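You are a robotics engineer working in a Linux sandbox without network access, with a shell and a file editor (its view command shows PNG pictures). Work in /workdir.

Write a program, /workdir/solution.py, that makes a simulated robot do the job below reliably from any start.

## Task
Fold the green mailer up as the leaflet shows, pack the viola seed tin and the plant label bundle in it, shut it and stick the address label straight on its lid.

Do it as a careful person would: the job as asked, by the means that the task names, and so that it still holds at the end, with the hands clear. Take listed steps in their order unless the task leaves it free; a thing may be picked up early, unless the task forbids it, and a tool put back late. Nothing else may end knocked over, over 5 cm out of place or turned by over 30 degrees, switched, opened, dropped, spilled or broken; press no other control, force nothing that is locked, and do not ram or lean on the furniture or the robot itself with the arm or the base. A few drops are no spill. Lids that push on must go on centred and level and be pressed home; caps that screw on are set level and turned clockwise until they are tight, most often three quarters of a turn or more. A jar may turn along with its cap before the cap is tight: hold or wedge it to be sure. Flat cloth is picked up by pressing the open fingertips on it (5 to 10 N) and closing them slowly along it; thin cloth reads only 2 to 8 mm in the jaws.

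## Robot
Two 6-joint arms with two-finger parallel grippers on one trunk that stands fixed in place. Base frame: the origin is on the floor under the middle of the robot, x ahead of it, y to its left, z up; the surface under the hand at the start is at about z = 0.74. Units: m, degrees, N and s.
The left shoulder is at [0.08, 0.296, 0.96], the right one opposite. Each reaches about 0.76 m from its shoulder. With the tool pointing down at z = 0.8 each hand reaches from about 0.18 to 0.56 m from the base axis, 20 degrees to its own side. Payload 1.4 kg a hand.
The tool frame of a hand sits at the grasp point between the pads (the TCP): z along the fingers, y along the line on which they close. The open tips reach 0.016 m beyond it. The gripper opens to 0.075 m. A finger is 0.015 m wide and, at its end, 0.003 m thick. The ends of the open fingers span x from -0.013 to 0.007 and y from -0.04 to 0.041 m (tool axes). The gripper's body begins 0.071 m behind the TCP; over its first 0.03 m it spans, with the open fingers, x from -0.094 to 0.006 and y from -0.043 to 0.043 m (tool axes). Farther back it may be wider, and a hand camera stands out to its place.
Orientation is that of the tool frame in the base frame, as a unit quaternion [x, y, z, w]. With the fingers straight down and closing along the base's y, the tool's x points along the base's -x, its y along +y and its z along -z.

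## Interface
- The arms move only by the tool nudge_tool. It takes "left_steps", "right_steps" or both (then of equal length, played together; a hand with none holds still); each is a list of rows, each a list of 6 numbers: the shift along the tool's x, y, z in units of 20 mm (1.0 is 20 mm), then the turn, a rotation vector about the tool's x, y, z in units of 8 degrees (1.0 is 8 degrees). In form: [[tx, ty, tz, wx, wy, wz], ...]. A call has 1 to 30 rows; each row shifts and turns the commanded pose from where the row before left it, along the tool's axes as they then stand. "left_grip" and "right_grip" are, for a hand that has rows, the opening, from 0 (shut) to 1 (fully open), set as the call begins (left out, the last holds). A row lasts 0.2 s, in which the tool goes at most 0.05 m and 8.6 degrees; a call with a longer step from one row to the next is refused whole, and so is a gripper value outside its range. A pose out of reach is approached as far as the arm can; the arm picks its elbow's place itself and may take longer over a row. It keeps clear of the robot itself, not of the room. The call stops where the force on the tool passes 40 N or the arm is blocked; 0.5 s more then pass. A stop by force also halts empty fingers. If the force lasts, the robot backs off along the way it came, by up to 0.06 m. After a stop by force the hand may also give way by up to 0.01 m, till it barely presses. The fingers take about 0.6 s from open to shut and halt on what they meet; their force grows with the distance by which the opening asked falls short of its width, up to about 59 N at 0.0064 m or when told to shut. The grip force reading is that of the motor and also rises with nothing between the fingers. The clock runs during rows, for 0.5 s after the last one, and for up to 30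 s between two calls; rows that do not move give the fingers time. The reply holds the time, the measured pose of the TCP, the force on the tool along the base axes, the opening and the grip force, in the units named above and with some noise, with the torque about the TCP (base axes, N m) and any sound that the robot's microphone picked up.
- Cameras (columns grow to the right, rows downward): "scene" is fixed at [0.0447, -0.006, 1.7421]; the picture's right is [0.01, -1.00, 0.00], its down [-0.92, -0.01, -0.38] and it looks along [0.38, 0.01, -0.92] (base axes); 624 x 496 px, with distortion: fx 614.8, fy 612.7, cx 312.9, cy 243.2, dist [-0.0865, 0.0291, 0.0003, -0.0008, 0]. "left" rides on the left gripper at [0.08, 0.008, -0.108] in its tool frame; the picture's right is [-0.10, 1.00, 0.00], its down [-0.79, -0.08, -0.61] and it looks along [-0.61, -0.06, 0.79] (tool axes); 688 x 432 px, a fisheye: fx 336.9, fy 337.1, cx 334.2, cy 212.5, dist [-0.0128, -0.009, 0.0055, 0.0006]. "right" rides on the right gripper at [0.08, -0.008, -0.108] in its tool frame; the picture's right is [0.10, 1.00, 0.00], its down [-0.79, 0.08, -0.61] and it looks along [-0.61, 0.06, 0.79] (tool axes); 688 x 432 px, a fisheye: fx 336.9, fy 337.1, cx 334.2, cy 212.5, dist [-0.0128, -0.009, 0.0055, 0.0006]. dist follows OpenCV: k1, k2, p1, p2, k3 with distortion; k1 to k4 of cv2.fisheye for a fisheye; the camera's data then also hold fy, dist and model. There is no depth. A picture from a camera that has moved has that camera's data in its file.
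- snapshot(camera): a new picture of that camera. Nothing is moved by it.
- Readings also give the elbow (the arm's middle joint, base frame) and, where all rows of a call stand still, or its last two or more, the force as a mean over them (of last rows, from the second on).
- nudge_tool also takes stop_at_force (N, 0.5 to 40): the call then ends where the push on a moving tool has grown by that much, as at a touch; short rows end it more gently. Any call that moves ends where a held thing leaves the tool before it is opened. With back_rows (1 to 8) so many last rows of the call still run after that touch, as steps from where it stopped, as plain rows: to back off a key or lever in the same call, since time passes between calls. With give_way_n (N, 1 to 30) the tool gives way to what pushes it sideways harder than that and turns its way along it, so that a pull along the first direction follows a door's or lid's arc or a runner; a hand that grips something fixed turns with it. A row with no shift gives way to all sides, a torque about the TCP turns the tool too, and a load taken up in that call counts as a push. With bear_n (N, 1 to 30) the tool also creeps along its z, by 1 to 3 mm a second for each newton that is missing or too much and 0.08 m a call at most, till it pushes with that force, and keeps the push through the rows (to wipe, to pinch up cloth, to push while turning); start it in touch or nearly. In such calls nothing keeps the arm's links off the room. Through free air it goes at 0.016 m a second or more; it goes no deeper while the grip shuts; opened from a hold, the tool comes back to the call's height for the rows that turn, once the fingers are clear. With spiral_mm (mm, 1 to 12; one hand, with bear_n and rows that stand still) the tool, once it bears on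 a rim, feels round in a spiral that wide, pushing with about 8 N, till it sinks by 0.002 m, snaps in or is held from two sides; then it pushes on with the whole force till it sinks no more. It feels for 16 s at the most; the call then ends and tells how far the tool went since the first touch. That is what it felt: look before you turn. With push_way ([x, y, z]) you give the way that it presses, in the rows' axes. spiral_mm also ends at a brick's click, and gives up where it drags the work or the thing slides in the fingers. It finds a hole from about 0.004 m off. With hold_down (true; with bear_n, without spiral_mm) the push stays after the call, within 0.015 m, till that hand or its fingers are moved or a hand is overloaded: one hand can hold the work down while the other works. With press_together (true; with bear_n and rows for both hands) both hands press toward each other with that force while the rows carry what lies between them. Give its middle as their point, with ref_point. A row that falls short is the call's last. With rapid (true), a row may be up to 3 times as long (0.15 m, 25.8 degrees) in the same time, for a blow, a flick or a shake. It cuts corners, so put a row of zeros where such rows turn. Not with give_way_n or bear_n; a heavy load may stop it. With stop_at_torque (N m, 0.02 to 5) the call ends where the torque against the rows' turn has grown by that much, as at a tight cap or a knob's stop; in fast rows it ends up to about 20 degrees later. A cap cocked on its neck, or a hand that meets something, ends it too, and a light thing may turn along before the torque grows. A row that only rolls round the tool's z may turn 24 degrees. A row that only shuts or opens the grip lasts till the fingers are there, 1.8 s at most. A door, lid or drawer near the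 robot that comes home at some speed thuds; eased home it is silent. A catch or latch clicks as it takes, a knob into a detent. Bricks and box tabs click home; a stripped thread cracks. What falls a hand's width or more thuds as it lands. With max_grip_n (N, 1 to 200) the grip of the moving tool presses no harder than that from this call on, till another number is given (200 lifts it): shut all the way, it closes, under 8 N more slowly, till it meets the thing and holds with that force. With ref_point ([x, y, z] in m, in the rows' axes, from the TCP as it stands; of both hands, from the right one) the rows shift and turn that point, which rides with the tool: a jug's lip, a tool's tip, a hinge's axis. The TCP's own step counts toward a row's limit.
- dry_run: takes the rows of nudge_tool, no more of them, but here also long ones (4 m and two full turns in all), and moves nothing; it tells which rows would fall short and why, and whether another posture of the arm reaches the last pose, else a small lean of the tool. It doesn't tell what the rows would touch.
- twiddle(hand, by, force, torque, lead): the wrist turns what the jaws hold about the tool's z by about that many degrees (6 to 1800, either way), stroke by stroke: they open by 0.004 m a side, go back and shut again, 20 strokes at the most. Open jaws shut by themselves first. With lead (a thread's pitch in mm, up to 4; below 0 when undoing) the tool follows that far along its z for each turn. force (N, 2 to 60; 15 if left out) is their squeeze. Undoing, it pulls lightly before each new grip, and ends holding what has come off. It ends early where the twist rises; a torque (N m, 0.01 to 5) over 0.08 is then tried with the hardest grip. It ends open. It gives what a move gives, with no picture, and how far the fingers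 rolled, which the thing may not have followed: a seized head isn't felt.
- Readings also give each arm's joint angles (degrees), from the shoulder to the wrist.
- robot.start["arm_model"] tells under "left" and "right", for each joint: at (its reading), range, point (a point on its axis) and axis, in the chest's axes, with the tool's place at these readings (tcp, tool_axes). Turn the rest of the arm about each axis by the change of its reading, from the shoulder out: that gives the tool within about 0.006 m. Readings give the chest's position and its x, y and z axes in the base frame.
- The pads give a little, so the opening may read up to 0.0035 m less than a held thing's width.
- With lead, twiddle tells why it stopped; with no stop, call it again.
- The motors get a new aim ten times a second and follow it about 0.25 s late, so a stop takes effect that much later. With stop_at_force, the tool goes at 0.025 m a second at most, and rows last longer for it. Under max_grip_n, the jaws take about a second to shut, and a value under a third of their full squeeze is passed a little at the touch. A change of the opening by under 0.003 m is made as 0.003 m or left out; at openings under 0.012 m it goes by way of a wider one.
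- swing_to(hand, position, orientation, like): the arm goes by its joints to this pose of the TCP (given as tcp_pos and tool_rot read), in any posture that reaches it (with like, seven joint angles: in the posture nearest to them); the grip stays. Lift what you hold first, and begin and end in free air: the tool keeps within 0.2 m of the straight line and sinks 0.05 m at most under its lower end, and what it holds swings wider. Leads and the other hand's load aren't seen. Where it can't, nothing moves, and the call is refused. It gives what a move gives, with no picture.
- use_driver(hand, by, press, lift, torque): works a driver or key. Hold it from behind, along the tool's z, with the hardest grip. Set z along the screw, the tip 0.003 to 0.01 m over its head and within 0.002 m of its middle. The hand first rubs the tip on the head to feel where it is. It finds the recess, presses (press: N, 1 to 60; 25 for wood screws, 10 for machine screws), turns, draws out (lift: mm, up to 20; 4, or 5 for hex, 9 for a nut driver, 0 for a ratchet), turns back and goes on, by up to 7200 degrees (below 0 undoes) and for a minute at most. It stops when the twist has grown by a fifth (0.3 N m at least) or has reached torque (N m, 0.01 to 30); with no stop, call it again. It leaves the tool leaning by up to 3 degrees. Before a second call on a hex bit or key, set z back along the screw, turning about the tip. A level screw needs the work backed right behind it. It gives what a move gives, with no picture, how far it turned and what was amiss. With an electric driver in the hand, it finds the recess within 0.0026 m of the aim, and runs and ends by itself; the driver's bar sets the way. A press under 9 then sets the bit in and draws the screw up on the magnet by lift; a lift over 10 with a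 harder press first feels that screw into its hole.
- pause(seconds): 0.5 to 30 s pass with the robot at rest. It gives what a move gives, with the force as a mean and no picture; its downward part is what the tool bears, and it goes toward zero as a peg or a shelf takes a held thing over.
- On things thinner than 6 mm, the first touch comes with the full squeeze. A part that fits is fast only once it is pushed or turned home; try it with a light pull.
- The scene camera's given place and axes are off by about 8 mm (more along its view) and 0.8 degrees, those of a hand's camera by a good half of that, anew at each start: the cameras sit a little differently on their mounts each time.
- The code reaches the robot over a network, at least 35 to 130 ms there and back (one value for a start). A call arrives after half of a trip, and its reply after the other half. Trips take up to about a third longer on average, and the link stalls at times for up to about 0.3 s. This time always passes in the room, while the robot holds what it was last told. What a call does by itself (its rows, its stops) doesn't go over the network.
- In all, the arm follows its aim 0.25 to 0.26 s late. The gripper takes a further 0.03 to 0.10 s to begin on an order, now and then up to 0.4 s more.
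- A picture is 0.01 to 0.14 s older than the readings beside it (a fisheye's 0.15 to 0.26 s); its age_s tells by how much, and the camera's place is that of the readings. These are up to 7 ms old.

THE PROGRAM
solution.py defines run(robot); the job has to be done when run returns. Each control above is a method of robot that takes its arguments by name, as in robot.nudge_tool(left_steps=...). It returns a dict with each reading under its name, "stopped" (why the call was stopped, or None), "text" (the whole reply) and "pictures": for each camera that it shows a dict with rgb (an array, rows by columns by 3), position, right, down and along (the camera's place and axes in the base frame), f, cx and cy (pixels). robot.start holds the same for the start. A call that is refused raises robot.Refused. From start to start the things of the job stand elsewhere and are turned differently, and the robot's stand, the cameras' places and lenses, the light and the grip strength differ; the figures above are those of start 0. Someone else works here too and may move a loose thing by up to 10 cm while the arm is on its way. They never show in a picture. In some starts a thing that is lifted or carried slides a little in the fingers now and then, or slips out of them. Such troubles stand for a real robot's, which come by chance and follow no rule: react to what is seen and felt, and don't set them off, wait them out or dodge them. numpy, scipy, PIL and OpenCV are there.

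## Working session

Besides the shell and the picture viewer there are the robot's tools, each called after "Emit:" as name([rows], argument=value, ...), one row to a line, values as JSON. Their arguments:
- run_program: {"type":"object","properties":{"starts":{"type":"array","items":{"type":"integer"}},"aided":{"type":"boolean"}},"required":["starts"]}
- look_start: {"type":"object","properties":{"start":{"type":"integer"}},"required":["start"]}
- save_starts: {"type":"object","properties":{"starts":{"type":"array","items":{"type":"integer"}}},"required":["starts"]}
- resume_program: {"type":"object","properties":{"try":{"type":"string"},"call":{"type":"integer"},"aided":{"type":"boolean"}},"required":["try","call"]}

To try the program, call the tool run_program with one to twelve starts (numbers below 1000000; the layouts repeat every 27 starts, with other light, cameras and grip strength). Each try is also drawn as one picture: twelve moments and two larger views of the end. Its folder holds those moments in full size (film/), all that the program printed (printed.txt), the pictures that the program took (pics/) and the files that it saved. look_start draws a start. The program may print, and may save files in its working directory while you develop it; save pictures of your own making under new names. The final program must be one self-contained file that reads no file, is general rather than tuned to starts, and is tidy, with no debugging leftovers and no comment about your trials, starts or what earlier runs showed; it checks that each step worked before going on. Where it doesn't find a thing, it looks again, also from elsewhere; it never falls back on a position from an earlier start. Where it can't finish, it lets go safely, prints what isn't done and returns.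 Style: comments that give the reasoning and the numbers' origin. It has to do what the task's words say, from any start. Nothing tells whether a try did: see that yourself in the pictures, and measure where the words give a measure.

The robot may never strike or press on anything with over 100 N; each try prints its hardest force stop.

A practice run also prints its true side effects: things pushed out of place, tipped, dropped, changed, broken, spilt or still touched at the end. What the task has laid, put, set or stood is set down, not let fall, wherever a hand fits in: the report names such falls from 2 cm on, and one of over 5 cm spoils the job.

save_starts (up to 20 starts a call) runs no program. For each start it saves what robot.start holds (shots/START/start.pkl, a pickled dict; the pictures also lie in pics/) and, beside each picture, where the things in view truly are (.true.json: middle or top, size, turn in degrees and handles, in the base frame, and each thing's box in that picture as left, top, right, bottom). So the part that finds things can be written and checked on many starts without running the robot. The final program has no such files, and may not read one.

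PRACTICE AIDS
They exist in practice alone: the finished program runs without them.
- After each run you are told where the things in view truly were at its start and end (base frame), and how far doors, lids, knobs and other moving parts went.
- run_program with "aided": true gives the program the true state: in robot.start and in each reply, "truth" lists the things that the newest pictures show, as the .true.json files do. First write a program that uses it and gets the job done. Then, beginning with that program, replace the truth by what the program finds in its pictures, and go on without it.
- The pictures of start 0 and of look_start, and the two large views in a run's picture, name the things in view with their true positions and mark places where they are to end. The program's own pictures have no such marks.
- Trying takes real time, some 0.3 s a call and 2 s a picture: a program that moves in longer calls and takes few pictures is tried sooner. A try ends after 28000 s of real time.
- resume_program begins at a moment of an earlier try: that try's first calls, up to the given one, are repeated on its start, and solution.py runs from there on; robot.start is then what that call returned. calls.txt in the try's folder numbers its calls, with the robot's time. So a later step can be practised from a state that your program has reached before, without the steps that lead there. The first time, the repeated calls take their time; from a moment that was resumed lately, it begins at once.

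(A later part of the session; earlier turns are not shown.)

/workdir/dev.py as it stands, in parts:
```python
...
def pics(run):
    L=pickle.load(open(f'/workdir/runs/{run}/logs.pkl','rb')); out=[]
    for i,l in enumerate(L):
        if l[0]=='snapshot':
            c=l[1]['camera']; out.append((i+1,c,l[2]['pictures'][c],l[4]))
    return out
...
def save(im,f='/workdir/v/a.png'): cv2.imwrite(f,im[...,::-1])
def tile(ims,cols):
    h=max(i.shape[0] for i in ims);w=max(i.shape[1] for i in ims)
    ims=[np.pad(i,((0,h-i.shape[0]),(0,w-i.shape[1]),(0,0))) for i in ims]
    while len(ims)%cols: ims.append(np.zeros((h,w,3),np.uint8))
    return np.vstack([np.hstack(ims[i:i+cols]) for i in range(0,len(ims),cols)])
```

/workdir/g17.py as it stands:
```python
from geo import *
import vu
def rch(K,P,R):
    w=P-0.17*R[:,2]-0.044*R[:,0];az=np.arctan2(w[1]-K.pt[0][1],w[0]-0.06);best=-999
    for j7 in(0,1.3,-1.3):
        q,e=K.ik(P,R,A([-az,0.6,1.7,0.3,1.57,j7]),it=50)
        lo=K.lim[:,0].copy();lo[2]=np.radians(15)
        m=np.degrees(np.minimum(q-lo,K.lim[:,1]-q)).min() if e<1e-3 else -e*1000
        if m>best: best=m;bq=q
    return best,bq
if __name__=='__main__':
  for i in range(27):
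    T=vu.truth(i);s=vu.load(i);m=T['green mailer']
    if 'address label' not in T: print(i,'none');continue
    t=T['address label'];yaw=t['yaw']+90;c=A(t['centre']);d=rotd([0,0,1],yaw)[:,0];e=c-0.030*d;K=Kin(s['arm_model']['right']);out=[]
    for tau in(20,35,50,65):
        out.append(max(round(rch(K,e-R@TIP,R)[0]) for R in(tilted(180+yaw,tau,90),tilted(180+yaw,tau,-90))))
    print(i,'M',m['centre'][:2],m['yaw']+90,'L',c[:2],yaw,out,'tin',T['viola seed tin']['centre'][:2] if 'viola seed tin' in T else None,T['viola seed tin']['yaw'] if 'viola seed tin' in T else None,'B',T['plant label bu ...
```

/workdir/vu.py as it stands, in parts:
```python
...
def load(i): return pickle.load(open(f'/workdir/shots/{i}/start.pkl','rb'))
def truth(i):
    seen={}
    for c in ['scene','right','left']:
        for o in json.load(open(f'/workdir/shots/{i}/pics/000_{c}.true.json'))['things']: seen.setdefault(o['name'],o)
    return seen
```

```bash
cd /workdir; cat box.py geo.py fit0.py cal1.py cal2.py cal3.py dev.py vu.py show.py hand.py lg.sh last.sh
```

```text
from lib0 import *
# panel: parent, hinge point, direction in which the panel leaves the hinge
PAN={'fw':(None,(-53.5,0),(-1,0)),'bw':(None,(53.5,0),(1,0)),'l':('bw',(114.2,0),(1,0)),'tf':('l',(218.2,0),(1,0))}
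for c,g in(('l',1),('r',-1)):
    PAN[c+'fe']=('fw',(0,90*g),(0,g));PAN[c+'be']=('bw',(0,90*g),(0,g));PAN[c+'lw']=('l',(0,81.7*g),(0,g))
    PAN[c+'ow']=(None,(0,93.3*g),(0,g));PAN[c+'wt']=(c+'ow',(0,154.3*g),(0,g));PAN[c+'iw']=(c+'wt',(0,161.2*g),(0,g))
def panel(n,ang):
    if n is None: return np.zeros(3),np.eye(3)
    par,h,d=PAN[n];t,R=panel(par,ang);h=A([*h,1.4]);Q=rotd([d[1],-d[0],0],ang.get(n,0))
    return t+R@(h-Q@h),R@Q
def pt(n,ang,u,v,z=1.4):
    t,R=panel(n,ang);return t+R@A([u,v,z])
def angles(b): return {''.join(w[0] for w in n.split()[2:]):t['now'] for n,t in b.T.items() if 'now' in t}
MID={'':(0,0),'fw':(-83.8,0),'bw':(83.8,0),'l':(166.2,0),'tf':(245.3,0)}
for c,g in(('l',1),('r',-1)):
    for k,(u,v) in dict(fe=(-83.6,114),be=(83.6,114),lw=(166.2,107.7),ow=(0,123.8),wt=(0,157.7),iw=(0,191)).items(): MID[c+k]=(u,g*v)
from lib1 import *
from box import *
POLY={None:[(-53.5,-93.3),(53.5,-93.3),(53.5,93.3),(-53.5,93.3)],'fw':[(-113.5,-90),(-53.5,-90),(-53.5,90),(-113.5,90)],'bw':[(53.5,-90),(114.2,-90),(114.2,90),(53.5,90)],
 'l':[(114.2,-81.7),(218.2,-81.7),(218.2,81.7),(114.2,81.7)],'tf':[(218.2,-77),(254,-77),(267,-72),(272.4,-58),(272.4,58),(267,72),(254,77),(218.2,77)]}
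for c,g in(('l',1),('r',-1)):
    H=dict(fe=[(-56,90),(-111.5,90),(-110,114),(-95.5,138),(-56,138)],be=[(56,90),(111.5,90),(110,114),(95.5,138),(56,138)],lw=[(117,81.7),(210.5,81.7),(192.5,133.7),(160,133.7),(141.5,120.5),(125,103.5),(117.5,90)],
      ow=[(-54.7,93.3),(54.7,93.3),(54.7,154.3),(-54.7,154.3)],wt=[(-50.3,154.3),(50.3,154.3),(50.3,161.2),(-50.3,161.2)],iw=[(-50.3,161.2),(50.3,161.2),(47.5,219),(-47.5,219)])
    for k,P in H.items(): POLY[c+k]=[(u,g*v) for u,v in P]
def grid(xs,ys,zs): return np.stack(np.meshgrid(xs,ys,zs,indexing='ij'),-1).reshape(-1,3)
ls=np.linspace
def handpts(gap):
    F=[]
    for d in ls(0,87,13):
        for sg in(1,-1):
            for x in ls(5,-10-65*d/87,2+int(d/10)):
                for t in(0,3+(min(22,43-gap/2+8)-3)*d/87): F.append([x,sg*(gap/2+t),16-d,0])
    F=A(F);out={'tip':F[F[:,2]>0],'finger':F[F[:,2]<=0]}
    out['body']=np.c_[grid(ls(-94,6,9),ls(-45,45,9),[-71,-86,-101,-115]),np.zeros(324)]
    out['wrist']=A([[-44,0,z,32] for z in(-130,-150,-170,-190)],float)
    out['cam']=A([[88,0,-118,25]]+[[x,0,-120,7] for x in(10,25,40,55)],float)
    return out
def pdist(P,poly):
    poly=A(poly,float);a=poly;d=np.roll(poly,-1,0)-a
    t=np.clip(((P[:,None,:2]-a)*d).sum(2)/(d*d).sum(1),0,1);e=np.linalg.norm(P[:,None,:2]-a-t[...,None]*d,axis=2).min(1)
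    c=d[:,0]*(P[:,None,1]-a[:,1])-d[:,1]*(P[:,None,0]-a[:,0]);e[(c>=0).all(1)|(c<=0).all(1)]=0
    return np.hypot(e,P[:,2]-1.4)-1.4
S18=pickle.load(open('/workdir/shots/18/start.pkl','rb'));KK={h:Kin(S18['arm_model'][h]) for h in('left','right')}
def reach(h,p,R,x=0.36,y=0,tip=TIP,yaw=0):
    K=KK[h];Z=rotd([0,0,1],yaw);R=Z@R;P=A([x,y,0.74])+Z@A(p)/1000-R@tip
    w=P-0.17*R[:,2]-0.044*R[:,0];az=np.arctan2(w[1]-K.pt[0][1],w[0]-0.06);best=None
    for j7 in(0,1.3,-1.3):
        q,e=K.ik(P,R,A([-az,0.6,1.7,0.3,1.57,j7]),it=40)
        if best is None or e<best[1]-1e-4: best=(q,e)
        if e<1e-4: break
    q,e=best;lo=K.lim[:,0].copy();lo[2]=np.radians(22)
    return q,e,np.degrees(np.minimum(q-lo,K.lim[:,1]-q)).min() if e<1e-3 else -e*1000
def cloud(h,p,R,gap=0,tip=TIP,x=0.36):
    o=A(p,float)-R@tip*1000;out={k:np.c_[P[:,:3]@R.T+o,P[:,3]] for k,P in handpts(gap).items()}
    q,e,m=reach(h,p,R,x,0,tip);Pj=(KK[h].fk(q,True)[3]-[x,0,0.74])*1000
    if e<1e-3: out['arm']=A([[*(Pj[i]+(Pj[i+1]-Pj[i])*t),36] for i in(2,3) for t in ls(0,1,8)])
    if e<1e-3:
        ax=KK[h].fk(q,True)[2][3:,4];J0=KK[h].fk(KK[h].ik(A([.35,.3 if h=='left' else -.3,.8]),DOWN)[0],True)[2][3:,4]
        out['motor']=A([[*(Pj[4]+ax*np.sign(J0[0])*t),30] for t in (30,50,70)])
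    return out
def clear(C,ang,skip=(),lim=8,table=True):
    res=[]
    for n,poly in POLY.items():
        t,R=panel(n,ang)
        if abs(R[2,2])>0.999 and abs(t[2])<0.5: continue
        for k,P in C.items():
            if (k,n) in skip or n in skip: continue
            d=(pdist((P[:,:3]-t)@R,poly)-P[:,3]).min()
            if d<lim: res.append((round(float(d)),k,n))
    if table:
        for k,P in C.items():
            d=(P[:,2]-P[:,3]).min()-3
            if k not in('tip','finger') and d<lim: res.append((round(float(d)),k,'table'))
    return sorted(res)
def between(C,D):
    a=np.vstack(list(C.values()));b=np.vstack(list(D.values()))
    from scipy.spatial.distance import cdist
    return (cdist(a[:,:3],b[:,:3])-a[:,3,None]-b[None,:,3]).min()
def body(C,x=0.36):
    P=np.vstack([v for k,v in C.items()]);X=P[:,0]+x*1000;Z=P[:,2]+740
    return (np.hypot(np.maximum(X-110,0),np.maximum(Z-915,0))-P[:,3]).min()
def report(tag,h,p,R,ang,gap=0,tip=TIP,other=None,skip=(),xs=(0.31,0.37,0.44)):
    C=cloud(h,p,R,gap,tip)
    print(tag,'IK',[round(reach(h,p,R,x,0,tip)[2]) for x in xs],'body',round(body(cloud(h,p,R,gap,tip,xs[0]),xs[0])),'' if other is None else f'other {between(C,other):.0f}',' '.join(f'{k}/{n}:{d}' for d,k,n in clear(C,ang,skip)))
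    return C
def tilted(az,tilt,roll=0):
    """wrist lies toward azimuth az (0 = +u, 90 = +v, 180 = robot), tilt from vertical; roll 0 = camera underneath"""
    return rotd([0,0,1],az-180)@rotd([0,1,0],-tilt)@DOWN@rotd([0,0,1],-roll)
from dev import *
from scipy.ndimage import map_coordinates, gaussian_filter
HALF=A([(272.4,0),(272.4,58),(267,72),(254,77.2),(218,77.2),(218,83),(210.5,83),(192.5,133.7),(160,133.7),(141.5,120.5),(125,103.5),(117.5,90),(111.5,90),(110,114),(95.5,138),(56,138),(54.7,138),(54.7,154),(50.3,154),(50.3,161),(47.5,219),(-47.5,219),(-50.3,161),(-50.3,154),(-54.7,154),(-54.7,138),(-56,138),(-95.5,138),(-110,114),(-111.5,90),(-113.5,90),(-113.5,12)])/1000
def samples(half,step=0.004):
    P=[];N=[]
    for sg in (1,-1):
        for a,b in zip(half[:-1],half[1:]):
            d=b-a;L=np.linalg.norm(d)
            if L<0.008: continue
            n=A([d[1],-d[0]])/L
            for t in np.arange(0.003,L-0.002,step):
                p=a+d*t/L;P.append([p[0],sg*p[1],0.0025]);N.append([n[0],sg*n[1],0])
    return A(P),A(N)
def green(rgb):
    f=gaussian_filter(rgb.astype(np.float32),(0.6,0.6,0))
    return (f[...,1]-f[...,0])/(f[...,1]+f[...,0]+8)
def moved(cam,x,c0):
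    R=rv(x[3:]);c=dict(cam)
    c['position']=c0+R@(cam['position']-c0)+x[:3]
    for k in('right','down','along'): c[k]=R@cam[k]
    return c
def fit(cam,T,half=HALF,radii=(40,30,20,12,8,5,3,3)):
    G=green(cam['rgb']);V=cam['rgb'].astype(np.float32).mean(2)
    P,N=samples(half);P=P@T[1].T+T[0];N=N@T[1].T
    c0=cam['position'].copy();x=np.zeros(6)
    for it,rad in enumerate(radii):
        c=moved(cam,x,c0);px=project(c,P);n=project(c,P+0.001*N)-px
        t=project(c,P+0.001*np.cross([0,0,1],N))-px;t/=np.linalg.norm(t,axis=1)[:,None]
        n=n-t*(n*t).sum(1)[:,None];n/=np.linalg.norm(n,axis=1)[:,None]
        s=np.arange(-rad-4,rad+4.1,0.5);q=px[:,None]+n[:,None]*s[None,:,None]
        g=map_coordinates(G,[q[...,1],q[...,0]],order=1,cval=np.nan);v=map_coordinates(V,[q[...,1],q[...,0]],order=1,cval=0)
        d=g[:,:-4]-g[:,4:];d=np.nan_to_num(d)[:,6:-6];ss=s[8:-8]
        k=np.argmax(d*(1-0.3*np.abs(ss)/rad),1);i=np.arange(len(k))
        ok=(d[i,k]>0.08)&(v[i,k+16]>v[i,k]*1.15)&(g[i,k+16]<-0.03)
        km=np.clip(k,2,d.shape[1]-3);w=np.stack([d[i,km+j] for j in range(-2,3)],1).clip(1e-6)**2
        off=ss[km]+(w@np.arange(-2,3))/w.sum(1)*0.5
        J=np.stack([((project(moved(cam,x+1e-5*e,c0),P)-px)*n).sum(1)/1e-5 for e in np.eye(6)],1)
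        dx=np.zeros(6);pr=np.diag(1/A([.02,.02,.02,.08,.08,.08])**2)*(1+rad**2/4)
        for _ in range(8):
            r=off-J@dx;W=ok/(1+(r/(rad/5+0.2))**2)
            dx=np.linalg.solve(J.T@(J*W[:,None])+pr,J.T@(W*off)-pr@x)
        x+=dx
    return moved(cam,x,c0),x,ok.sum(),np.median(np.abs(r[ok]))
if __name__=='__main__':
    Pc=pics('004_start0');T=(A([0.262,0.030,0.740]),rotd([0,0,1],6.3));acc=[]
    for n,h,cam,r in Pc:
        c,x,k,e=fit(cam,T)
        if h!='scene':
            p=A(r[h+'_tcp_pos']);dp=x[:3]+(rv(x[3:])-np.eye(3))@(p-cam['position'])
            print(n,h,k,round(e,2),'cam',np.round(x[:3]*1000,1),'rot',np.round(np.degrees(x[3:]),1),'tcp',np.round(dp*1000,1),np.round(r[h+'_joint angles']))
        im=rect(c,T,ur=(-0.125,0.285),vr=(-0.235,0.235),res=0.0003).astype(np.float32)
        im[im.sum(2)<20]=np.nan
        g=green(np.nan_to_num(im));bad=(np.abs(g+0.0)<0.035)&(np.nan_to_num(im).mean(2)<90);bad=cv2.morphologyEx(bad.astype(np.uint8),cv2.MORPH_OPEN,np.ones((15,15)))>0
        im[bad]=np.nan;acc.append(im[:,:im.shape[1]//2]);acc.append(im[:,::-1][:,:im.shape[1]//2])
    m=np.nan_to_num(np.nanmedian(acc,0));m=(m*1.5).clip(0,255).astype(np.uint8).copy()
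    for u in range(-120,290,20):
        y=int((285-u)/0.3);cv2.line(m,(0,y),(12,y),(255,0,0));cv2.putText(m,str(u),(14,y+4),0,0.4,(0,0,0))
    for v in range(0,240,20):
        x=int((235-v)/0.3);cv2.line(m,(x,0),(x,12),(255,0,0));cv2.putText(m,str(v),(x-10,24),0,0.4,(0,0,0))
    for p in HALF*1000: cv2.circle(m,(int((235-p[1])/0.3),int((285-p[0])/0.3)),2,(255,0,0),-1)
    save(m)
from fit0 import *
Pc=pics('005_start18');L=pickle.load(open('runs/005_start18/logs.pkl','rb'))
T=(A([0.361,0.026,0.740]),rotd([0,0,1],10.25));out=[]
for n,h,cam,r in Pc[:-8]:
    c,x,k,e=fit(cam,T)
    p=A(r[h+'_tcp_pos']);dp=x[:3]+(rv(x[3:])-np.eye(3))@(p-cam['position'])
    out.append((h,A(r[h+'_joint angles'])[JJ],p,Rot.from_quat(r[h+'_tool_rot']).as_matrix(),cam['position'],dp,x[3:],k,e,L[n-1][3][h]))
    print(h[0],k,round(e,2),'rot',np.round(np.degrees(x[3:]),1),'tcp',np.round(dp*1000,1),np.round(r[h+'_joint angles'])[JJ],np.round((p-L[n-1][3][h][0])*1000,1))
pickle.dump(out,open('v/cal18.pkl','wb'))
from dev import *
from scipy.optimize import least_squares
out=pickle.load(open('v/cal18.pkl','rb'));s=pickle.load(open('shots/18/start.pkl','rb'))
np.set_printoptions(suppress=True,linewidth=160,precision=2)
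for h in('right','left'):
    K=Kin(s['arm_model'][h]);D=[o for o in out if o[0]==h]
    Q=[];S=[];TG=[];e0=[]
    for o in D:
        q,_=K.ik(o[2],o[3],np.radians(o[1]));qc,_=K.ik(*o[9],q);Q.append(q);S.append(np.degrees(qc-q))
        p,R,J,P=K.fk(q,True);e0.append(np.degrees(q)-o[1])
        # gravity moment proxy: masses at elbow, wrist, tool
        pts=[(P[2],1.0,2),(P[3],1.0,3),(p-0.1*R[:,2]-0.044*R[:,0],1.0,6)]
        TG.append([sum(m*np.cross(x-P[i],[0,0,-9.8])@J[3:,i] for x,m,k in pts if i<k) for i in range(6)])
    Q=A(Q);S=A(S);TG=A(TG);print(h,'ik-read',np.abs(e0).max(0),'cmd-q rng',S.min(0),S.max(0))
    def res(x,use):
        r=[]
        for o,q,sg,tg in zip(D,Q,S,TG):
            qq=q+x[:6]*use[0]+use[3]*x[18:24]*np.clip(sg/np.abs(S).max(0)*1.5,-1,1)+use[4]*x[24:30]*(tg-TG.mean(0))
            p,R=K.fk(qq)
            Rb=rv(x[15:18]*use[2]);p=Rb@(p-K.pt[0])+K.pt[0]+x[12:15]*use[2];R=Rb@R
            p=p+R@x[6:9]*use[1];R=R@rv(x[9:12]*use[1])
            r.append(np.r_[(p-o[2]-o[5])*1000,np.degrees(logR(R@(rv(o[6])@o[3]).T))*3])
        return np.r_[np.ravel(r),x/A([.05]*6+[.004]*3+[.01]*3+[.005]*3+[.02]*3+[.02]*12)*0.5]
    for use in([1,0,0,0,0],[1,1,0,0,0],[1,1,1,0,0],[1,1,0,0,1],[1,1,0,1,0],[1,1,0,1,1],[1,1,1,1,1]):
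        f=least_squares(res,np.zeros(30),args=(use,));r=f.fun[:-30].reshape(-1,6);x=f.x
        print(use,'rms',r.std(0),'\n   dq',np.degrees(x[:6]),'mnt',x[6:9]*1000,np.degrees(x[9:12]),'base',x[12:15]*1000,np.degrees(x[15:18]),'\n   bl',np.degrees(x[18:24]),'flex',np.degrees(x[24:30])) if use[3] and use[4] else print(use,'rms',r.std(0))
from dev import *
from scipy.optimize import least_squares
out=pickle.load(open('v/cal18.pkl','rb'));s=pickle.load(open('shots/18/start.pkl','rb'))
np.set_printoptions(suppress=True,linewidth=160,precision=2)
C={}
for h in('right','left'):
    K=Kin(s['arm_model'][h]);D=[o for o in out if o[0]==h]
    Q=[K.ik(o[2],o[3],np.radians(o[1]))[0] for o in D]
    def res(x):
        r=[]
        for o,q in zip(D,Q):
            p,R=K.fk(q+x[:6])
            Rb=rv(x[15:18]);p=Rb@(p-K.pt[0])+K.pt[0]+x[12:15];R=Rb@R
            p=p+R@x[6:9];R=R@rv(x[9:12])
            r.append(np.r_[(p-o[2]-o[5])*1000,np.degrees(logR(R@(rv(o[6])@o[3]).T))*3])
        return np.r_[np.ravel(r),x/A([.05]*6+[.004]*3+[.01]*3+[.005]*3+[.02]*3)*0.8]
    x=least_squares(res,np.zeros(18)).x;C[h]=x;print(h,np.degrees(x[:6]),x[6:9]*1000,np.degrees(x[9:12]),x[12:15]*1000,np.degrees(x[15:]))
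pickle.dump(C,open('v/C18.pkl','wb'))
# where would the fingertips' camera-side corners be seen?
P=pics('005_start18');ims=[]
for n,h,cam,r in (P[0],P[40],P[-1]):
    p=A(r[h+'_tcp_pos']);R=Rot.from_quat(r[h+'_tool_rot']).as_matrix();x=C[h];g=r[h+'_finger_gap']/2
    pts=A([[xx,sg*(g+t),0.016] for xx in(0.005,-0.010) for sg in(1,-1) for t in(0,0.003)])
    pts=(pts-x[6:9])@rv(x[9:12])
    im=cv2.resize((cam['rgb'][150:230,220:460].astype(float)*2).clip(0,255).astype(np.uint8),None,fx=4,fy=4,interpolation=cv2.INTER_CUBIC)
    for k,u in enumerate(project(cam,p+pts@R.T)): cv2.circle(im,(int((u[0]-220+.5)*4),int((u[1]-150+.5)*4)),2,(255,0,0) if k<4 else (255,255,0),-1)
    ims.append(im)
save(tile(ims,1))
import sys; sys.path.insert(0,'/workdir')
from lib0 import *
def pics(run):
    L=pickle.load(open(f'/workdir/runs/{run}/logs.pkl','rb')); out=[]
    for i,l in enumerate(L):
        if l[0]=='snapshot':
            c=l[1]['camera']; out.append((i+1,c,l[2]['pictures'][c],l[4]))
    return out
def rect(cam,T,ur=(-0.14,0.30),vr=(-0.25,0.25),res=0.0004,z=0.003):
    u=np.arange(ur[1],ur[0],-res);v=np.arange(vr[1],vr[0],-res)
    U,V=np.meshgrid(u,v,indexing='ij');P=np.stack([U.ravel(),V.ravel(),np.full(U.size,z)],1)@T[1].T+T[0]
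    px=project(cam,P).astype(np.float32).reshape(*U.shape,2)
    return cv2.remap(cam['rgb'],px[...,0],px[...,1],cv2.INTER_CUBIC)
def save(im,f='/workdir/v/a.png'): cv2.imwrite(f,im[...,::-1])
def tile(ims,cols):
    h=max(i.shape[0] for i in ims);w=max(i.shape[1] for i in ims)
    ims=[np.pad(i,((0,h-i.shape[0]),(0,w-i.shape[1]),(0,0))) for i in ims]
    while len(ims)%cols: ims.append(np.zeros((h,w,3),np.uint8))
    return np.vstack([np.hstack(ims[i:i+cols]) for i in range(0,len(ims),cols)])
import pickle, json, numpy as np, cv2
from PIL import Image
def proj(cam,P):
    P=np.atleast_2d(P)-cam['position']
    x=P@cam['right'];y=P@cam['down'];z=P@cam['along']
    d=cam.get('dist',[0]*5)
    if cam.get('model')=='fisheye':
        r=np.hypot(x,y)+1e-12;th=np.arctan2(r,z)
        td=th*(1+d[0]*th**2+d[1]*th**4+d[2]*th**6+d[3]*th**8)
        u,v=x/r*td,y/r*td
    else:
        a,b=x/z,y/z;r2=a*a+b*b;k=1+d[0]*r2+d[1]*r2**2+d[4]*r2**3
        u=a*k+2*d[2]*a*b+d[3]*(r2+2*a*a);v=b*k+d[2]*(r2+2*b*b)+2*d[3]*a*b
    return np.stack([cam['f']*u+cam['cx'],cam.get('fy',cam['f'])*v+cam['cy']],-1)
def load(i): return pickle.load(open(f'/workdir/shots/{i}/start.pkl','rb'))
def truth(i):
    seen={}
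    for c in ['scene','right','left']:
        for o in json.load(open(f'/workdir/shots/{i}/pics/000_{c}.true.json'))['things']: seen.setdefault(o['name'],o)
    return seen
from dev import *
import subprocess
run=subprocess.check_output('sh last.sh',shell=True,text=True).strip().split('/')[-1]
cam=sys.argv[1] if len(sys.argv)>1 else 'scene';sel=slice(*[int(x) if x else None for x in sys.argv[2].split(':')]) if len(sys.argv)>2 else slice(None)
P=[p for p in pics(run) if cam=='all' or p[1]==cam or (cam=='hand' and p[1]!='scene')][sel];ims=[]
for n,c,k,r in P:
    im=k['rgb'][90:400,110:460] if c=='scene' else cv2.resize(k['rgb'],None,fx=0.72,fy=0.72,interpolation=cv2.INTER_AREA)
    im=(255*(im/255.)**0.7).astype(np.uint8);cv2.putText(im,f'{n}',(2,14),0,0.5,(255,0,0));ims.append(im)
save(tile(ims,min(len(ims),4 if cam=='scene' else 3)))
from dev import *
import subprocess
run=subprocess.check_output('sh last.sh',shell=True,text=True).strip().split('/')[-1]
ims=[(255*(k['rgb'][40:330,170:500]/255.)**0.65).astype(np.uint8) for n,c,k,r in pics(run) if c==sys.argv[1]]
save(tile(ims[-8:],4))
cat $(sh last.sh)/log.txt | sed -E 's/ (lbe|lfe|liw|low|lwt|rbe|rfe|riw|row|rwt)[=~][0-9]+//g'
ls -d /workdir/runs/* | sort | tail -${1:-1} | head -1
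```

```bash
cd /workdir; for f in e7 e16 e29 e53 e57 e58 e59; do echo "#### $f"; cat exp/$f.py; done; ls exp; python g17.py
```

```text
#### e7
import sys; sys.path.insert(0,'/workdir')
from lib1 import *
from box import *
def run(robot):
    b=Bot1(robot)
    b.swing('left',[170,150,90],ori(0,(15,-12)));b.swing('right',[100,-30,90],ori(90,(20,25)))
    b.go(right=[([100,-30,15],),([100,-30,2],),(None,None,[0,0,-14])],right_grip=0,still=1);b.rep('right')
    b.snap('left')
    f=A([0.002,0.0375,0.016])
    b.go(left=[([175,148,20],),([175,148,-1],None,[0,0,-1]),([175,134,-1],None,[0,-7,-2],4)],tip=f);b.rep('left',tip=f);b.ang()
    for a in (10,20,30,40,50):
        t=np.radians(a);p=pt('llw',{'llw':a},175,134,0)
        b.go(left=[(p,None,7*A([0,-np.cos(t),-np.sin(t)])+3*A([0,-np.sin(t),np.cos(t)]))],tip=f);b.rep('left',a,tip=f);b.ang()
    b.go(left=[(b.now('left',f)[0]+[0,20,10],None,0),([175,160,80],)],tip=f);b.ang('released')
    b.go(right=[(None,None,0),([100,-30,20],),([20,-20,20],ori(90,(20,25))),([20,-20,2],),(None,None,[0,0,-18])],still=1);b.rep('right')
    b.snap('scene');b.ang();b.ck('b')
    b.dump()
#### e16
import sys; sys.path.insert(0,'/workdir')
from lib1 import *
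from box import *
def run(robot):
    b=Bot1(robot,ck='/workdir/v/d18.ck')
    b.go(right=[(None,None,0),([10,-45,25],),([0,-45,25],tilted(190,44,80)),([0,-45,4],),(None,None,[0,0,-17])]);b.rep('right')
    def grasp(al,back=0,f=0,lid=-3):
        an={'bw':al,'l':lid};t,R=panel('l',an);d=unit([-0.1,0.8,0.6]);a=np.radians(al)
        an['llw']=np.degrees(np.arctan2(d@R[:,2],d[1]));t,R=panel('llw',an)
        return pt('llw',an,170,102)+back*d,frame(-d,y=-R[:,2]),f*3.3*A([-np.sin(a),0,np.cos(a)])
    p,R,_=grasp(8,45)
    b.go(left=[(p+[0,20,30],R),(p,)],left_grip=0.35)
    b.go(left=[grasp(9)],still=1,step=10);b.rep('left')
    b.go(left=[(None,)],left_grip=0,max_grip_n=22,still=5);b.rep('left');b.ang()
    a0=9
    for a in (40,70,90,110,125,135):
        b.go(left=[grasp(x,0,1) for x in np.linspace(a0,a,6)[1:]],step=10,still=1);b.rep('left',a);b.snap('scene');b.ang();a0=a
    b.call('pause',seconds=20);b.ang();b.rep('right')
    b.go(left=[grasp(x,0,(x-80)/55) for x in np.linspace(a0,80,8)]);b.ang()
    b.go(left=[(None,),(None,),grasp(80,60)],left_grip=0.6);b.snap('scene');b.ang();b.track();b.ck('e')
    b.dump()
#### e29
import sys; sys.path.insert(0,'/workdir')
from lib1 import *
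from box import *
def run(robot):
    b=Bot1(robot,ck='/workdir/v/d18.ck')
    b.go(right=[(None,None,0),([10,-45,25],),([0,-45,25],tilted(190,44,80)),([0,-45,4],),(None,None,[0,0,-17])]);b.rep('right')
    def grasp(al,back=0,f=0,lid=-3,vert=0):
        an={'bw':al,'l':lid};t,R=panel('l',an);d=unit([-0.1,0.8,0.6]);a=np.radians(al)
        an['llw']=np.degrees(np.arctan2(d@R[:,2],d[1]));t,R=panel('llw',an)
        F=f*3.3*A([-np.sin(a),0,np.cos(a)])
        if vert: F=A([0,0,-f*min(6,3.5/abs(np.cos(a)))])
        return pt('llw',an,170,102)+back*d,frame(-d,y=-R[:,2]),F
    p,R,_=grasp(8,45)
    b.go(left=[(p+[0,20,30],R),(p,)],left_grip=0.35)
    b.go(left=[grasp(9)],still=1,step=10);b.rep('left')
    b.go(left=[(None,)],left_grip=0,max_grip_n=22,still=5);b.rep('left');b.ang()
    b.go(left=[grasp(x,0,1) for x in np.linspace(9,118,16)[1:]],step=10,still=1);b.rep('left');b.ang();b.say(np.degrees(b.arm['left'].q))
    b.go(left=[grasp(118,0,1,vert=1)+(3,)],right=[(None,None,0,3),([-5,-50,18],),([-30,-215,35],)]);b.rep('left');b.snap('scene');b.ang()
    a0=118
    for a in (140,160,172):
        b.go(left=[grasp(x,0,1,vert=1) for x in np.linspace(a0,a,5)[1:]],step=10,still=1);b.rep('left',a);b.snap('scene');b.ang();a0=a;b.say(np.degrees(b.arm['left'].q))
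    b.call('pause',seconds=20);b.ang()
    b.go(left=[grasp(x,0,(x-100)/72,vert=1) for x in np.linspace(a0,100,10)]);b.ang()
    b.go(left=[(None,),(None,),grasp(100,60)],left_grip=0.6);b.snap('scene');b.ang();b.track();b.ck('e')
    b.dump()
#### e53
import sys; sys.path.insert(0,'/workdir')
from pipe import *
def run(robot):
    b=Bot1(robot,ck='/workdir/v/064u.ck');h='right'
    mgo(b,'left',[([20,150,170],Vr(5,52))],grip=1)
    T=A([0.005,0,0.016]);l0,t0=b.an['l'],b.an['tf'];R=ori(0,(10,-8))
    def P(l,t,F=0,up=1,Fu=0): return pt('tf',dict(bw=90,l=l,tf=t),218.2+22,25,-up),R,A([Fu,0,-F])
    mgo(b,h,[([0,170,220],R),P(l0,t0,0,35),P(l0,t0,0,6)],T,grip=0,max_grip_n=200)
    for w in (P(l0,t0,0,0)+(2,),P(l0,85,2.5)+(2,),P(l0,90,6)+(2,),P(l0+4,95,9)+(2,),P(15,95,7,Fu=-.5)+(2,),P(30,90,5)+(2,),P(50,85,3)+(3,)):
        mgo(b,h,[w],T,still=2);b.snap('left');b.see();t,Q=panel('tf',b.an);b.say(np.round(Q.T@(b.now(h,T)[0]-t)-[218.2,0,0],1),b.arm[h].F)
    b.dump()
#### e57
import sys; sys.path.insert(0,'/workdir')
from pipe import *
def run(robot):
    b=Bot1(robot,ck='/workdir/v/070x.ck');M=b.M
    b.M=(A([0.583,-0.3,0.815]),rotd([0,0,1],6))
    def st(t):
        b.snap('right');b.rep('right',t);L=b.T['address label'];F=b.T.get('label feeder',{});b.say('   ',L['centre'],L['yaw'],L['tilt'],L['foot_top_z'],L['size'],F.get('centre'),b.r['right_grip_force'])
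    R=tilted(180,42,90);b.go(right=[([-110,0,60],R)],right_grip=0.45,step=40);b.say(np.degrees(b.arm['right'].q),R[:,0])
    b.go(right=[([-75,0,2],),([-25,0,0],)],step=10,still=1);st('at')
    b.go(right=[(None,)],right_grip=0,max_grip_n=20,still=6);st('shut');b.ck('y')
    for p in([-30,0,15],[-35,0,40],[-50,0,80],[-70,0,120]):
        b.go(right=[(p,)],step=10,still=1);st('up')
    b.snap('scene');b.ck('z')
    b.dump()
#### e58
import sys; sys.path.insert(0,'/workdir')
from pipe import *
def run(robot):
    b=Bot1(robot,ck='/workdir/v/072z.ck');b.M=(A([0.3715,0.0058,0.74]),rotd([0,0,1],3.7))
    def st(t):
        b.snap('right');b.rep('right',t);L=b.T['address label'];b.say('   ',np.round(b.L(A(L['centre']),np.eye(3),np.zeros(3))[0]),L['yaw'],L['tilt'],L['foot_top_z'],L['size'],b.T['green mailer lid']['centre'])
    Rt=lambda t:tilted(180,t,90)
    def P(a,tau,up=0,L=70):
        t=np.radians(a);return A([41.5-L*np.cos(t),-19,61+L*np.sin(t)+up]),Rt(tau)
    b.go(right=[([0,-150,200],Rt(50)),P(37,58,40),P(37,58,10)],step=30,still=1);st('over')
    b.go(right=[P(37,58,-1)],step=4,still=1);st('touch')
    b.go(right=[P(28,60,-1),P(18,62,-1,69)],step=4,still=1);st('half')
    b.go(right=[P(10,62,-1,69),P(4,62,-1,69)],step=4,still=1);st('down');b.ck('a')
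    p=b.aim('right')[0];R=Rt(62);y=R[:,1]*np.sign(R[2,1])
    b.go(right=[(p+6*y,None,None,2)],right_grip=12/75,still=2);st('open')
    b.go(right=[(p+6*y+[-12,0,1],)],step=4,still=1);st('back')
    b.go(right=[(p+6*y+[-35,0,2],)],step=4,still=1);st('out');b.ck('b')
    b.go(right=[(p+[-50,0,50],)],step=20,still=1);st('up')
    b.snap('scene')
    b.dump()
#### e59
import sys; sys.path.insert(0,'/workdir')
from pipe import *
def run(robot):
    b=Bot1(robot,ck='/workdir/v/073a.ck')
    def st(t):
        b.snap('right');b.rep('right',t);L=b.T['address label'];b.say('   ',np.round(b.L(A(L['centre']),np.eye(3),np.zeros(3))[0]),L['yaw'],L['tilt'],L['foot_top_z'],L['size'],b.T['green mailer lid']['centre'],b.arm['left'].F)
    Rt=lambda t:tilted(180,t,90);RL=Vr(-5,30)
    b.go(left=[([20,120,160],RL),([8,-15,100],),([8,-15,68],),([8,-15,60],None,None,3),(None,None,[0,0,-10],3)],left_grip=0);b.rep('left');st('pin');b.ck('a')
    p=b.aim('right')[0];R=Rt(62);y=R[:,1]*np.sign(R[2,1])
    b.go(right=[(p+6*y,None,None,2)],right_grip=12/75,still=2);st('open')
    for d in(8,16,26,40):
        b.go(right=[(p+6*y+[-d,0,0],)],step=4,still=1);st(d)
    b.ck('b')
    b.go(right=[(p+[-60,0,30],)],step=20,still=1);st('up')
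    b.dump()
e1.py
e10.py
e11.py
e12.py
e13.py
e14.py
e15.py
e16.py
e17.py
e18.py
e19.py
e2.py
e20.py
e21.py
e22.py
e23.py
e24.py
e25.py
e26.py
e27.py
e28.py
e29.py
e3.py
e30.py
e31.py
e32.py
e33.py
e34.py
e35.py
e36.py
e37.py
e38.py
e39.py
e4.py
e40.py
e41.py
e42.py
e43.py
e44.py
e45.py
e46.py
e47.py
e48.py
e49.py
e5.py
e50.py
e51.py
e52.py
e53.py
e54.py
e55.py
e56.py
e57.py
e58.py
e59.py
e6.py
e7.py
e8.py
e9.py
0 M [0.262, 0.03] 6.0 L [ 0.48 -0.25] 25.0 [56, 43, 31, 23] tin [0.348, 0.322] -77.0 B [0.457, 0.369] -151.0
1 M [0.343, -0.104] -15.0 L [ 0.31 -0.45] -31.0 [23, 8, -59, -194] tin [0.35, 0.261] -95.0 B [0.423, 0.219] -75.0
2 M [0.365, -0.032] 13.0 L [ 0.46 -0.36] 19.0 [60, 46, 35, 28] tin [0.429, 0.368] -160.0 B [0.458, 0.235] 170.0
3 M [0.267, 0.081] 8.0 L [ 0.41 -0.24] -12.0 [45, 31, 20, 13] tin [0.291, 0.385] -10.0 B [0.489, 0.293] 153.0
4 M [0.444, -0.137] -6.0 L [ 0.38 -0.44] -28.0 [37, 21, 8, -45] tin [0.356, 0.216] -117.0 B [0.564, 0.184] 107.0
5 M [0.411, 0.044] -21.0 L [ 0.6  -0.28] -20.0 [48, 57, 54, 44] tin [0.37, 0.423] -71.0 B [0.398, 0.319] -26.0
6 M [0.394, 0.012] -9.0 L [ 0.62 -0.22] -4.0 [46, 45, 43, 39] tin [0.43, 0.302] 36.0 B [0.597, 0.277] -156.0
7 M [0.319, 0.037] -8.0 L [ 0.37 -0.28] -1.0 [28, 13, -4, -90] tin [0.314, 0.444] -5.0 B [0.495, 0.25] 23.0
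8 M [0.291, 0.1] -24.0 L [ 0.39 -0.29] -10.0 [35, 21, 8, -6] tin [0.523, 0.278] 9.0 B [0.279, 0.403] 143.0
9 M [0.314, -0.061] 27.0 L [ 0.47 -0.33] -21.0 [55, 41, 28, 21] tin [0.262, 0.291] 75.0 B [0.44, 0.319] -145.0
10 M [0.406, 0.1] 13.0 L [ 0.57 -0.27] -16.0 [54, 54, 51, 38] tin [0.427, 0.393] 10.0 B [0.592, 0.329] -180.0
11 M [0.43, -0.149] 15.0 L [ 0.6  -0.36] 26.0 [40, 64, 53, 43] tin [0.385, 0.247] -30.0 B [0.567, 0.11] 60.0
12 M [0.37, 0.127] 32.0 L [ 0.53 -0.21] -25.0 [50, 61, 49, 37] tin [0.335, 0.412] 59.0 B [0.477, 0.458] -79.0
13 M [0.351, 0.188] -4.0 L [ 0.61 -0.24] 25.0 [47, 53, 50, 44] tin [0.361, 0.48] 113.0 B [0.606, 0.406] -110.0
14 M [0.411, 0.073] 25.0 L [ 0.58 -0.24] -28.0 [44, 63, 51, 40] tin [0.407, 0.384] 114.0 B [0.511, 0.346] 97.0
15 M [0.365, 0.149] -21.0 L [ 0.52 -0.13] -4.0 [55, 61, 52, 41] tin [0.273, 0.47] -131.0 B [0.537, 0.429] -106.0
16 M [0.244, 0.044] 7.0 L [ 0.4  -0.35] 26.0 [48, 37, 29, 23] tin [0.441, 0.274] -28.0 B [0.472, 0.398] -174.0
17 M [0.328, 0.018] 9.0 L [ 0.49 -0.35] -4.0 [37, 37, 25, 11] tin [0.374, 0.387] 14.0 B [0.445, 0.254] 43.0
18 M [0.361, 0.026] 10.0 L [ 0.58 -0.3 ] 6.0 [40, 39, 38, 29] tin [0.336, 0.333] -84.0 B [0.573, 0.271] 88.0
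19 M [0.359, 0.004] -16.0 L [ 0.51 -0.25] -29.0 [54, 61, 48, 36] tin [0.331, 0.298] 172.0 B [0.542, 0.203] 145.0
20 M [0.354, -0.013] -9.0 L [ 0.31 -0.4 ] 25.0 [37, 32, 30, 23] tin [0.385, 0.361] -176.0 B [0.57, 0.198] 178.0
21 M [0.318, 0.061] 30.0 L [ 0.37 -0.29] -13.0 [32, 18, 6, -6] tin [0.247, 0.427] 122.0 B [0.462, 0.414] -141.0
22 M [0.375, -0.008] 12.0 L [ 0.37 -0.43] -23.0 [32, 16, 2, -92] tin [0.336, 0.322] 127.0 B [0.521, 0.248] 28.0
23 M [0.373, -0.06] 16.0 L [ 0.48 -0.33] 0.0 [40, 38, 24, 11] tin [0.405, 0.265] 66.0 B [0.557, 0.219] -26.0
24 M [0.386, 0.042] -34.0 L [ 0.52 -0.41] 2.0 [51, 50, 41, 28] tin [0.335, 0.32] -94.0 B [0.439, 0.267] 76.0
25 M [0.319, -0.019] 21.0 L [ 0.48 -0.33] 33.0 [56, 58, 46, 33] tin [0.472, 0.281] -87.0 B [0.269, 0.278] -33.0
26 M [0.283, 0.176] -1.0 L [ 0.39 -0.25] -11.0 [38, 25, 14, 7] tin [0.284, 0.469] -146.0 B [0.423, 0.414] 161.0
```

View /workdir/start0/pics/000_scene.png

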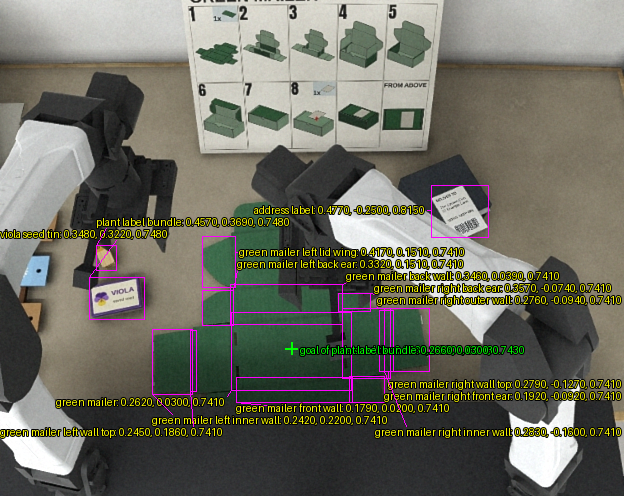

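```bash
cd /workdir; cat > m1.py <<'E'
from dev import *
import vu
ims=[]
for i in range(27):
    s=vu.load(i);im=cv2.resize(s['pictures']['scene']['rgb'],(312,248),interpolation=cv2.INTER_AREA);cv2.putText(im,str(i),(2,14),0,0.5,(255,0,0));ims.append(im)
save(tile(ims,6))
print(vu.truth(0).keys()); print({k:v for k,v in s['pictures']['left'].items() if k!='rgb'}); print([k for k in s.keys()])
E
python m1.py; cat exp/e3.py | head -40; ls runs | head -8; cat runs/005_start18/calls.txt | head -5
```

```text
dict_keys(['green mailer', 'viola seed tin', 'green mailer inside', 'plant label bundle', 'address label', 'green mailer right outer wall', 'green mailer right back ear', 'green mailer back wall', 'green mailer right wall top', 'green mailer left back ear', 'green mailer right front ear', 'green mailer front wall', 'green mailer left lid wing', 'green mailer left inner wall', 'green mailer right inner wall', 'green mailer left wall top'])
{'position': array([0.2363, 0.3696, 1.1217]), 'right': array([ 0.1107,  0.9939, -0.0035]), 'down': array([ 0.7779, -0.0845,  0.6226]), 'along': array([ 0.6186, -0.0717, -0.7825]), 'f': 336.9, 'cx': 334.2, 'cy': 212.5, 'fy': 337.1, 'dist': array([-0.0128, -0.009 ,  0.0055,  0.0006]), 'model': 'fisheye', 'age_s': 0.174}
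['stopped', 'text', 'clock', 'left_tcp_pos', 'left_tool_rot', 'left_force', 'left_wrist_torque', 'left_finger_gap', 'left_grip_force', 'left_joint angles', 'left_elbow', 'right_tcp_pos', 'right_tool_rot', 'right_force', 'right_wrist_torque', 'right_finger_gap', 'right_grip_force', 'right_joint angles', 'right_elbow', 'chest position', 'chest axes', 'pictures', 'arm_model']
import sys; sys.path.insert(0,'/workdir')
from lib0 import *
def run(robot):
    b=Bot(robot); rng=np.random.default_rng(0)
    K={h:Kin(robot.start['arm_model'][h]) for h in('left','right')}
    m=b.T['green mailer'];c=A(m['centre']);M=rotd([0,0,1],m['yaw']+90)
    b.swing('left',[0.3,0.4,0.95],DOWN)
    for h,sg in (('right',-1),('left',1)):
        n=0
        while n<12:
            p=c+M@[rng.uniform(-0.03,0.1),rng.uniform(-0.1,0.1),rng.uniform(0.05,0.14)]
            R=rotd([0,0,1],-sg*rng.uniform(-20,110))@rotd([1,0,0],rng.uniform(-30,30))@rotd([0,1,0],rng.uniform(-15,25))@DOWN
            q,e=K[h].ik(p,R,margin=0.08)
            if e>1e-3 or q[2]<0.5: continue
            try: b.swing(h,p,R)
            except robot.Refused as e: b.say('refused',e); continue
            n+=1
            for k in range(3):
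                d=unit(rng.normal(size=3))*0.015
                b.go(h,[(p+d,R),(p,R)],still=1); b.rep(h); b.snap(h)
        b.swing(h,[0.3,0.4*sg,0.95],DOWN)
    # views of the left gripper from the right camera
    b.swing('right',[0.33,-0.10,0.86],rotd([0,0,1],90)@rotd([0,1,0],-25)@DOWN)
    for g in (1,0):
        for yaw in (0,-90):
            b.swing('left',[0.33,0.09,0.82],rotd([0,0,1],yaw)@DOWN); b.go('left',[],grip=g,still=4); b.snap('right'); b.snap('left')
    b.dump()
003_start0
004_start0
005_start18
006_start18
007_start18
008_start18
009_start18
010_start18
1 1.1 s swing_to
2 2.5 s swing_to
3 3.8 s nudge_tool
4 3.8 s snapshot
5 5.0 s nudge_tool
```

View /workdir/v/a.png

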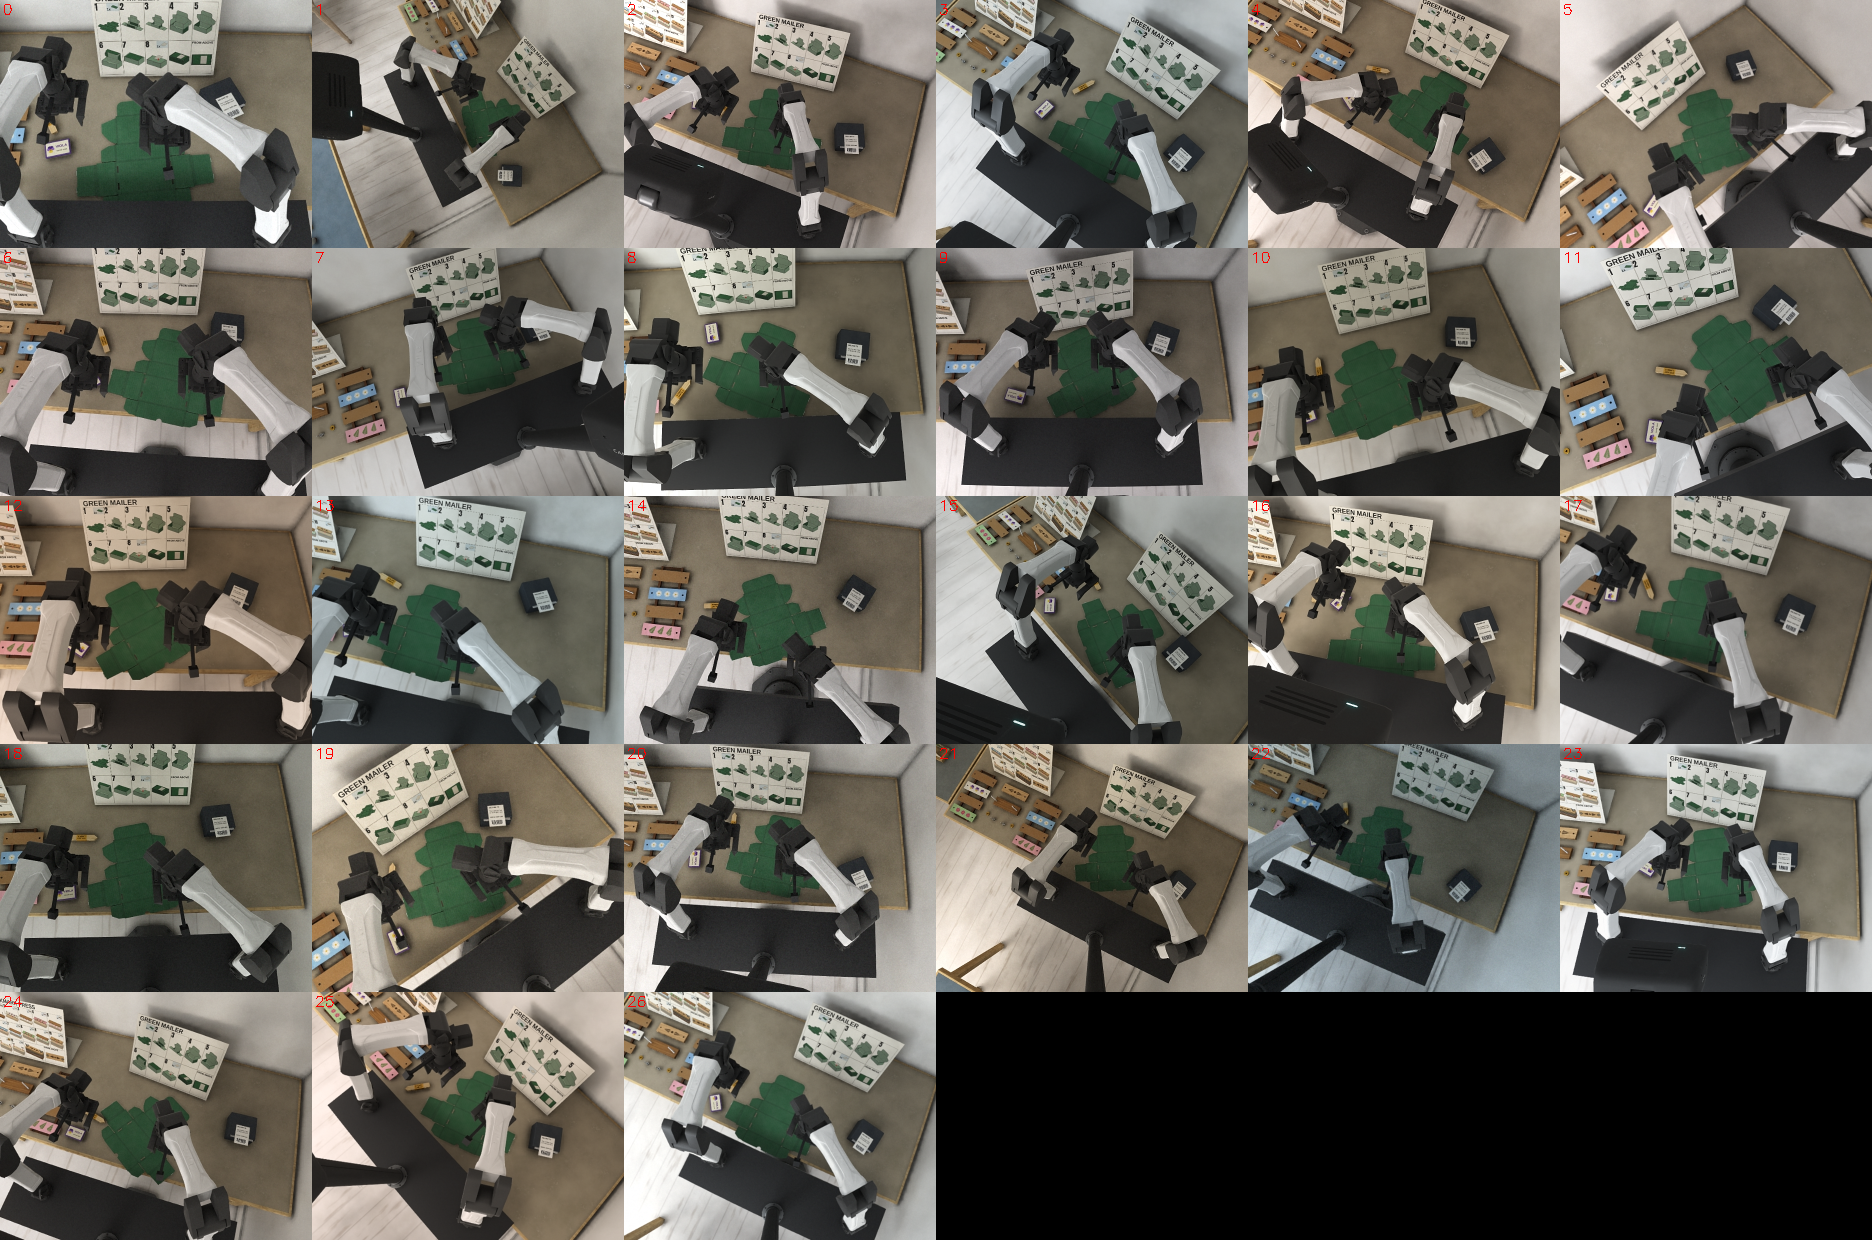

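```bash
cd /workdir; cat > m2.py <<'E'
from dev import *
import glob
for f in sorted(glob.glob('runs/*/logs.pkl')):
    r=f.split('/')[1]
    P=pics(r);print(r[:3],''.join(p[1][0] for p in P),end='; ')
ims=[]
for r,i in(('068_start18',0),('074_start18',0),('005_start18',3),('061_start18',-1)):
    ims.append(pics(r)[i][2]['rgb'])
save(tile(ims,2))
E
python m2.py
```

```text
004 rrrrrrrrrllllllllllls; 005 rrrrrrrrrrrrrrrrrrrrrrrrrrrrrrrrrrrrllllllllllllllllllllllllllllllllllllrlrlrlrl; 006 rrrrr; 007 sr; 008 rr; 009 ls; 010 lssssssss; 011 l; 012 l; 013 l; 015 ssssssssss; 016 ssssssss; 017 ssssssss; 018 ssssssssssss; 019 sssssss; 020 ssss; 021 sssss; 022 sssssss; 023 sss; 024 ss; 025 ls; 026 lls; 027 s; 028 lsssssss; 029 lsssss; 030 slsssss; 031 ssssssssss; 032 ssssssssss; 033 sssssssss; 034 sl; 036 ssss; 037 sssss; 038 sssss; 039 ssssssss; 040 ssssss; 041 ssssssss; 043 ; 044 ssssss; 045 ls; 046 ls; 047 sls; 048 lr; 049 sssssss; 050 ssssssssss; 051 ssss; 052 sss; 053 s; 054 s; 055 srsrl; 056 sl; 057 sl; 058 s; 059 s; 060 s; 061 ssss; 062 sssssss; 063 ssssssss; 064 sssssssssss; 065 s; 066 sssssss; 067 llllll; 068 lllllll; 069 ssssssssss; 070 ssssss; 071 lrr; 072 rrrrrrs; 073 rrrrrrrrs; 074 rrrrrrr; 
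```

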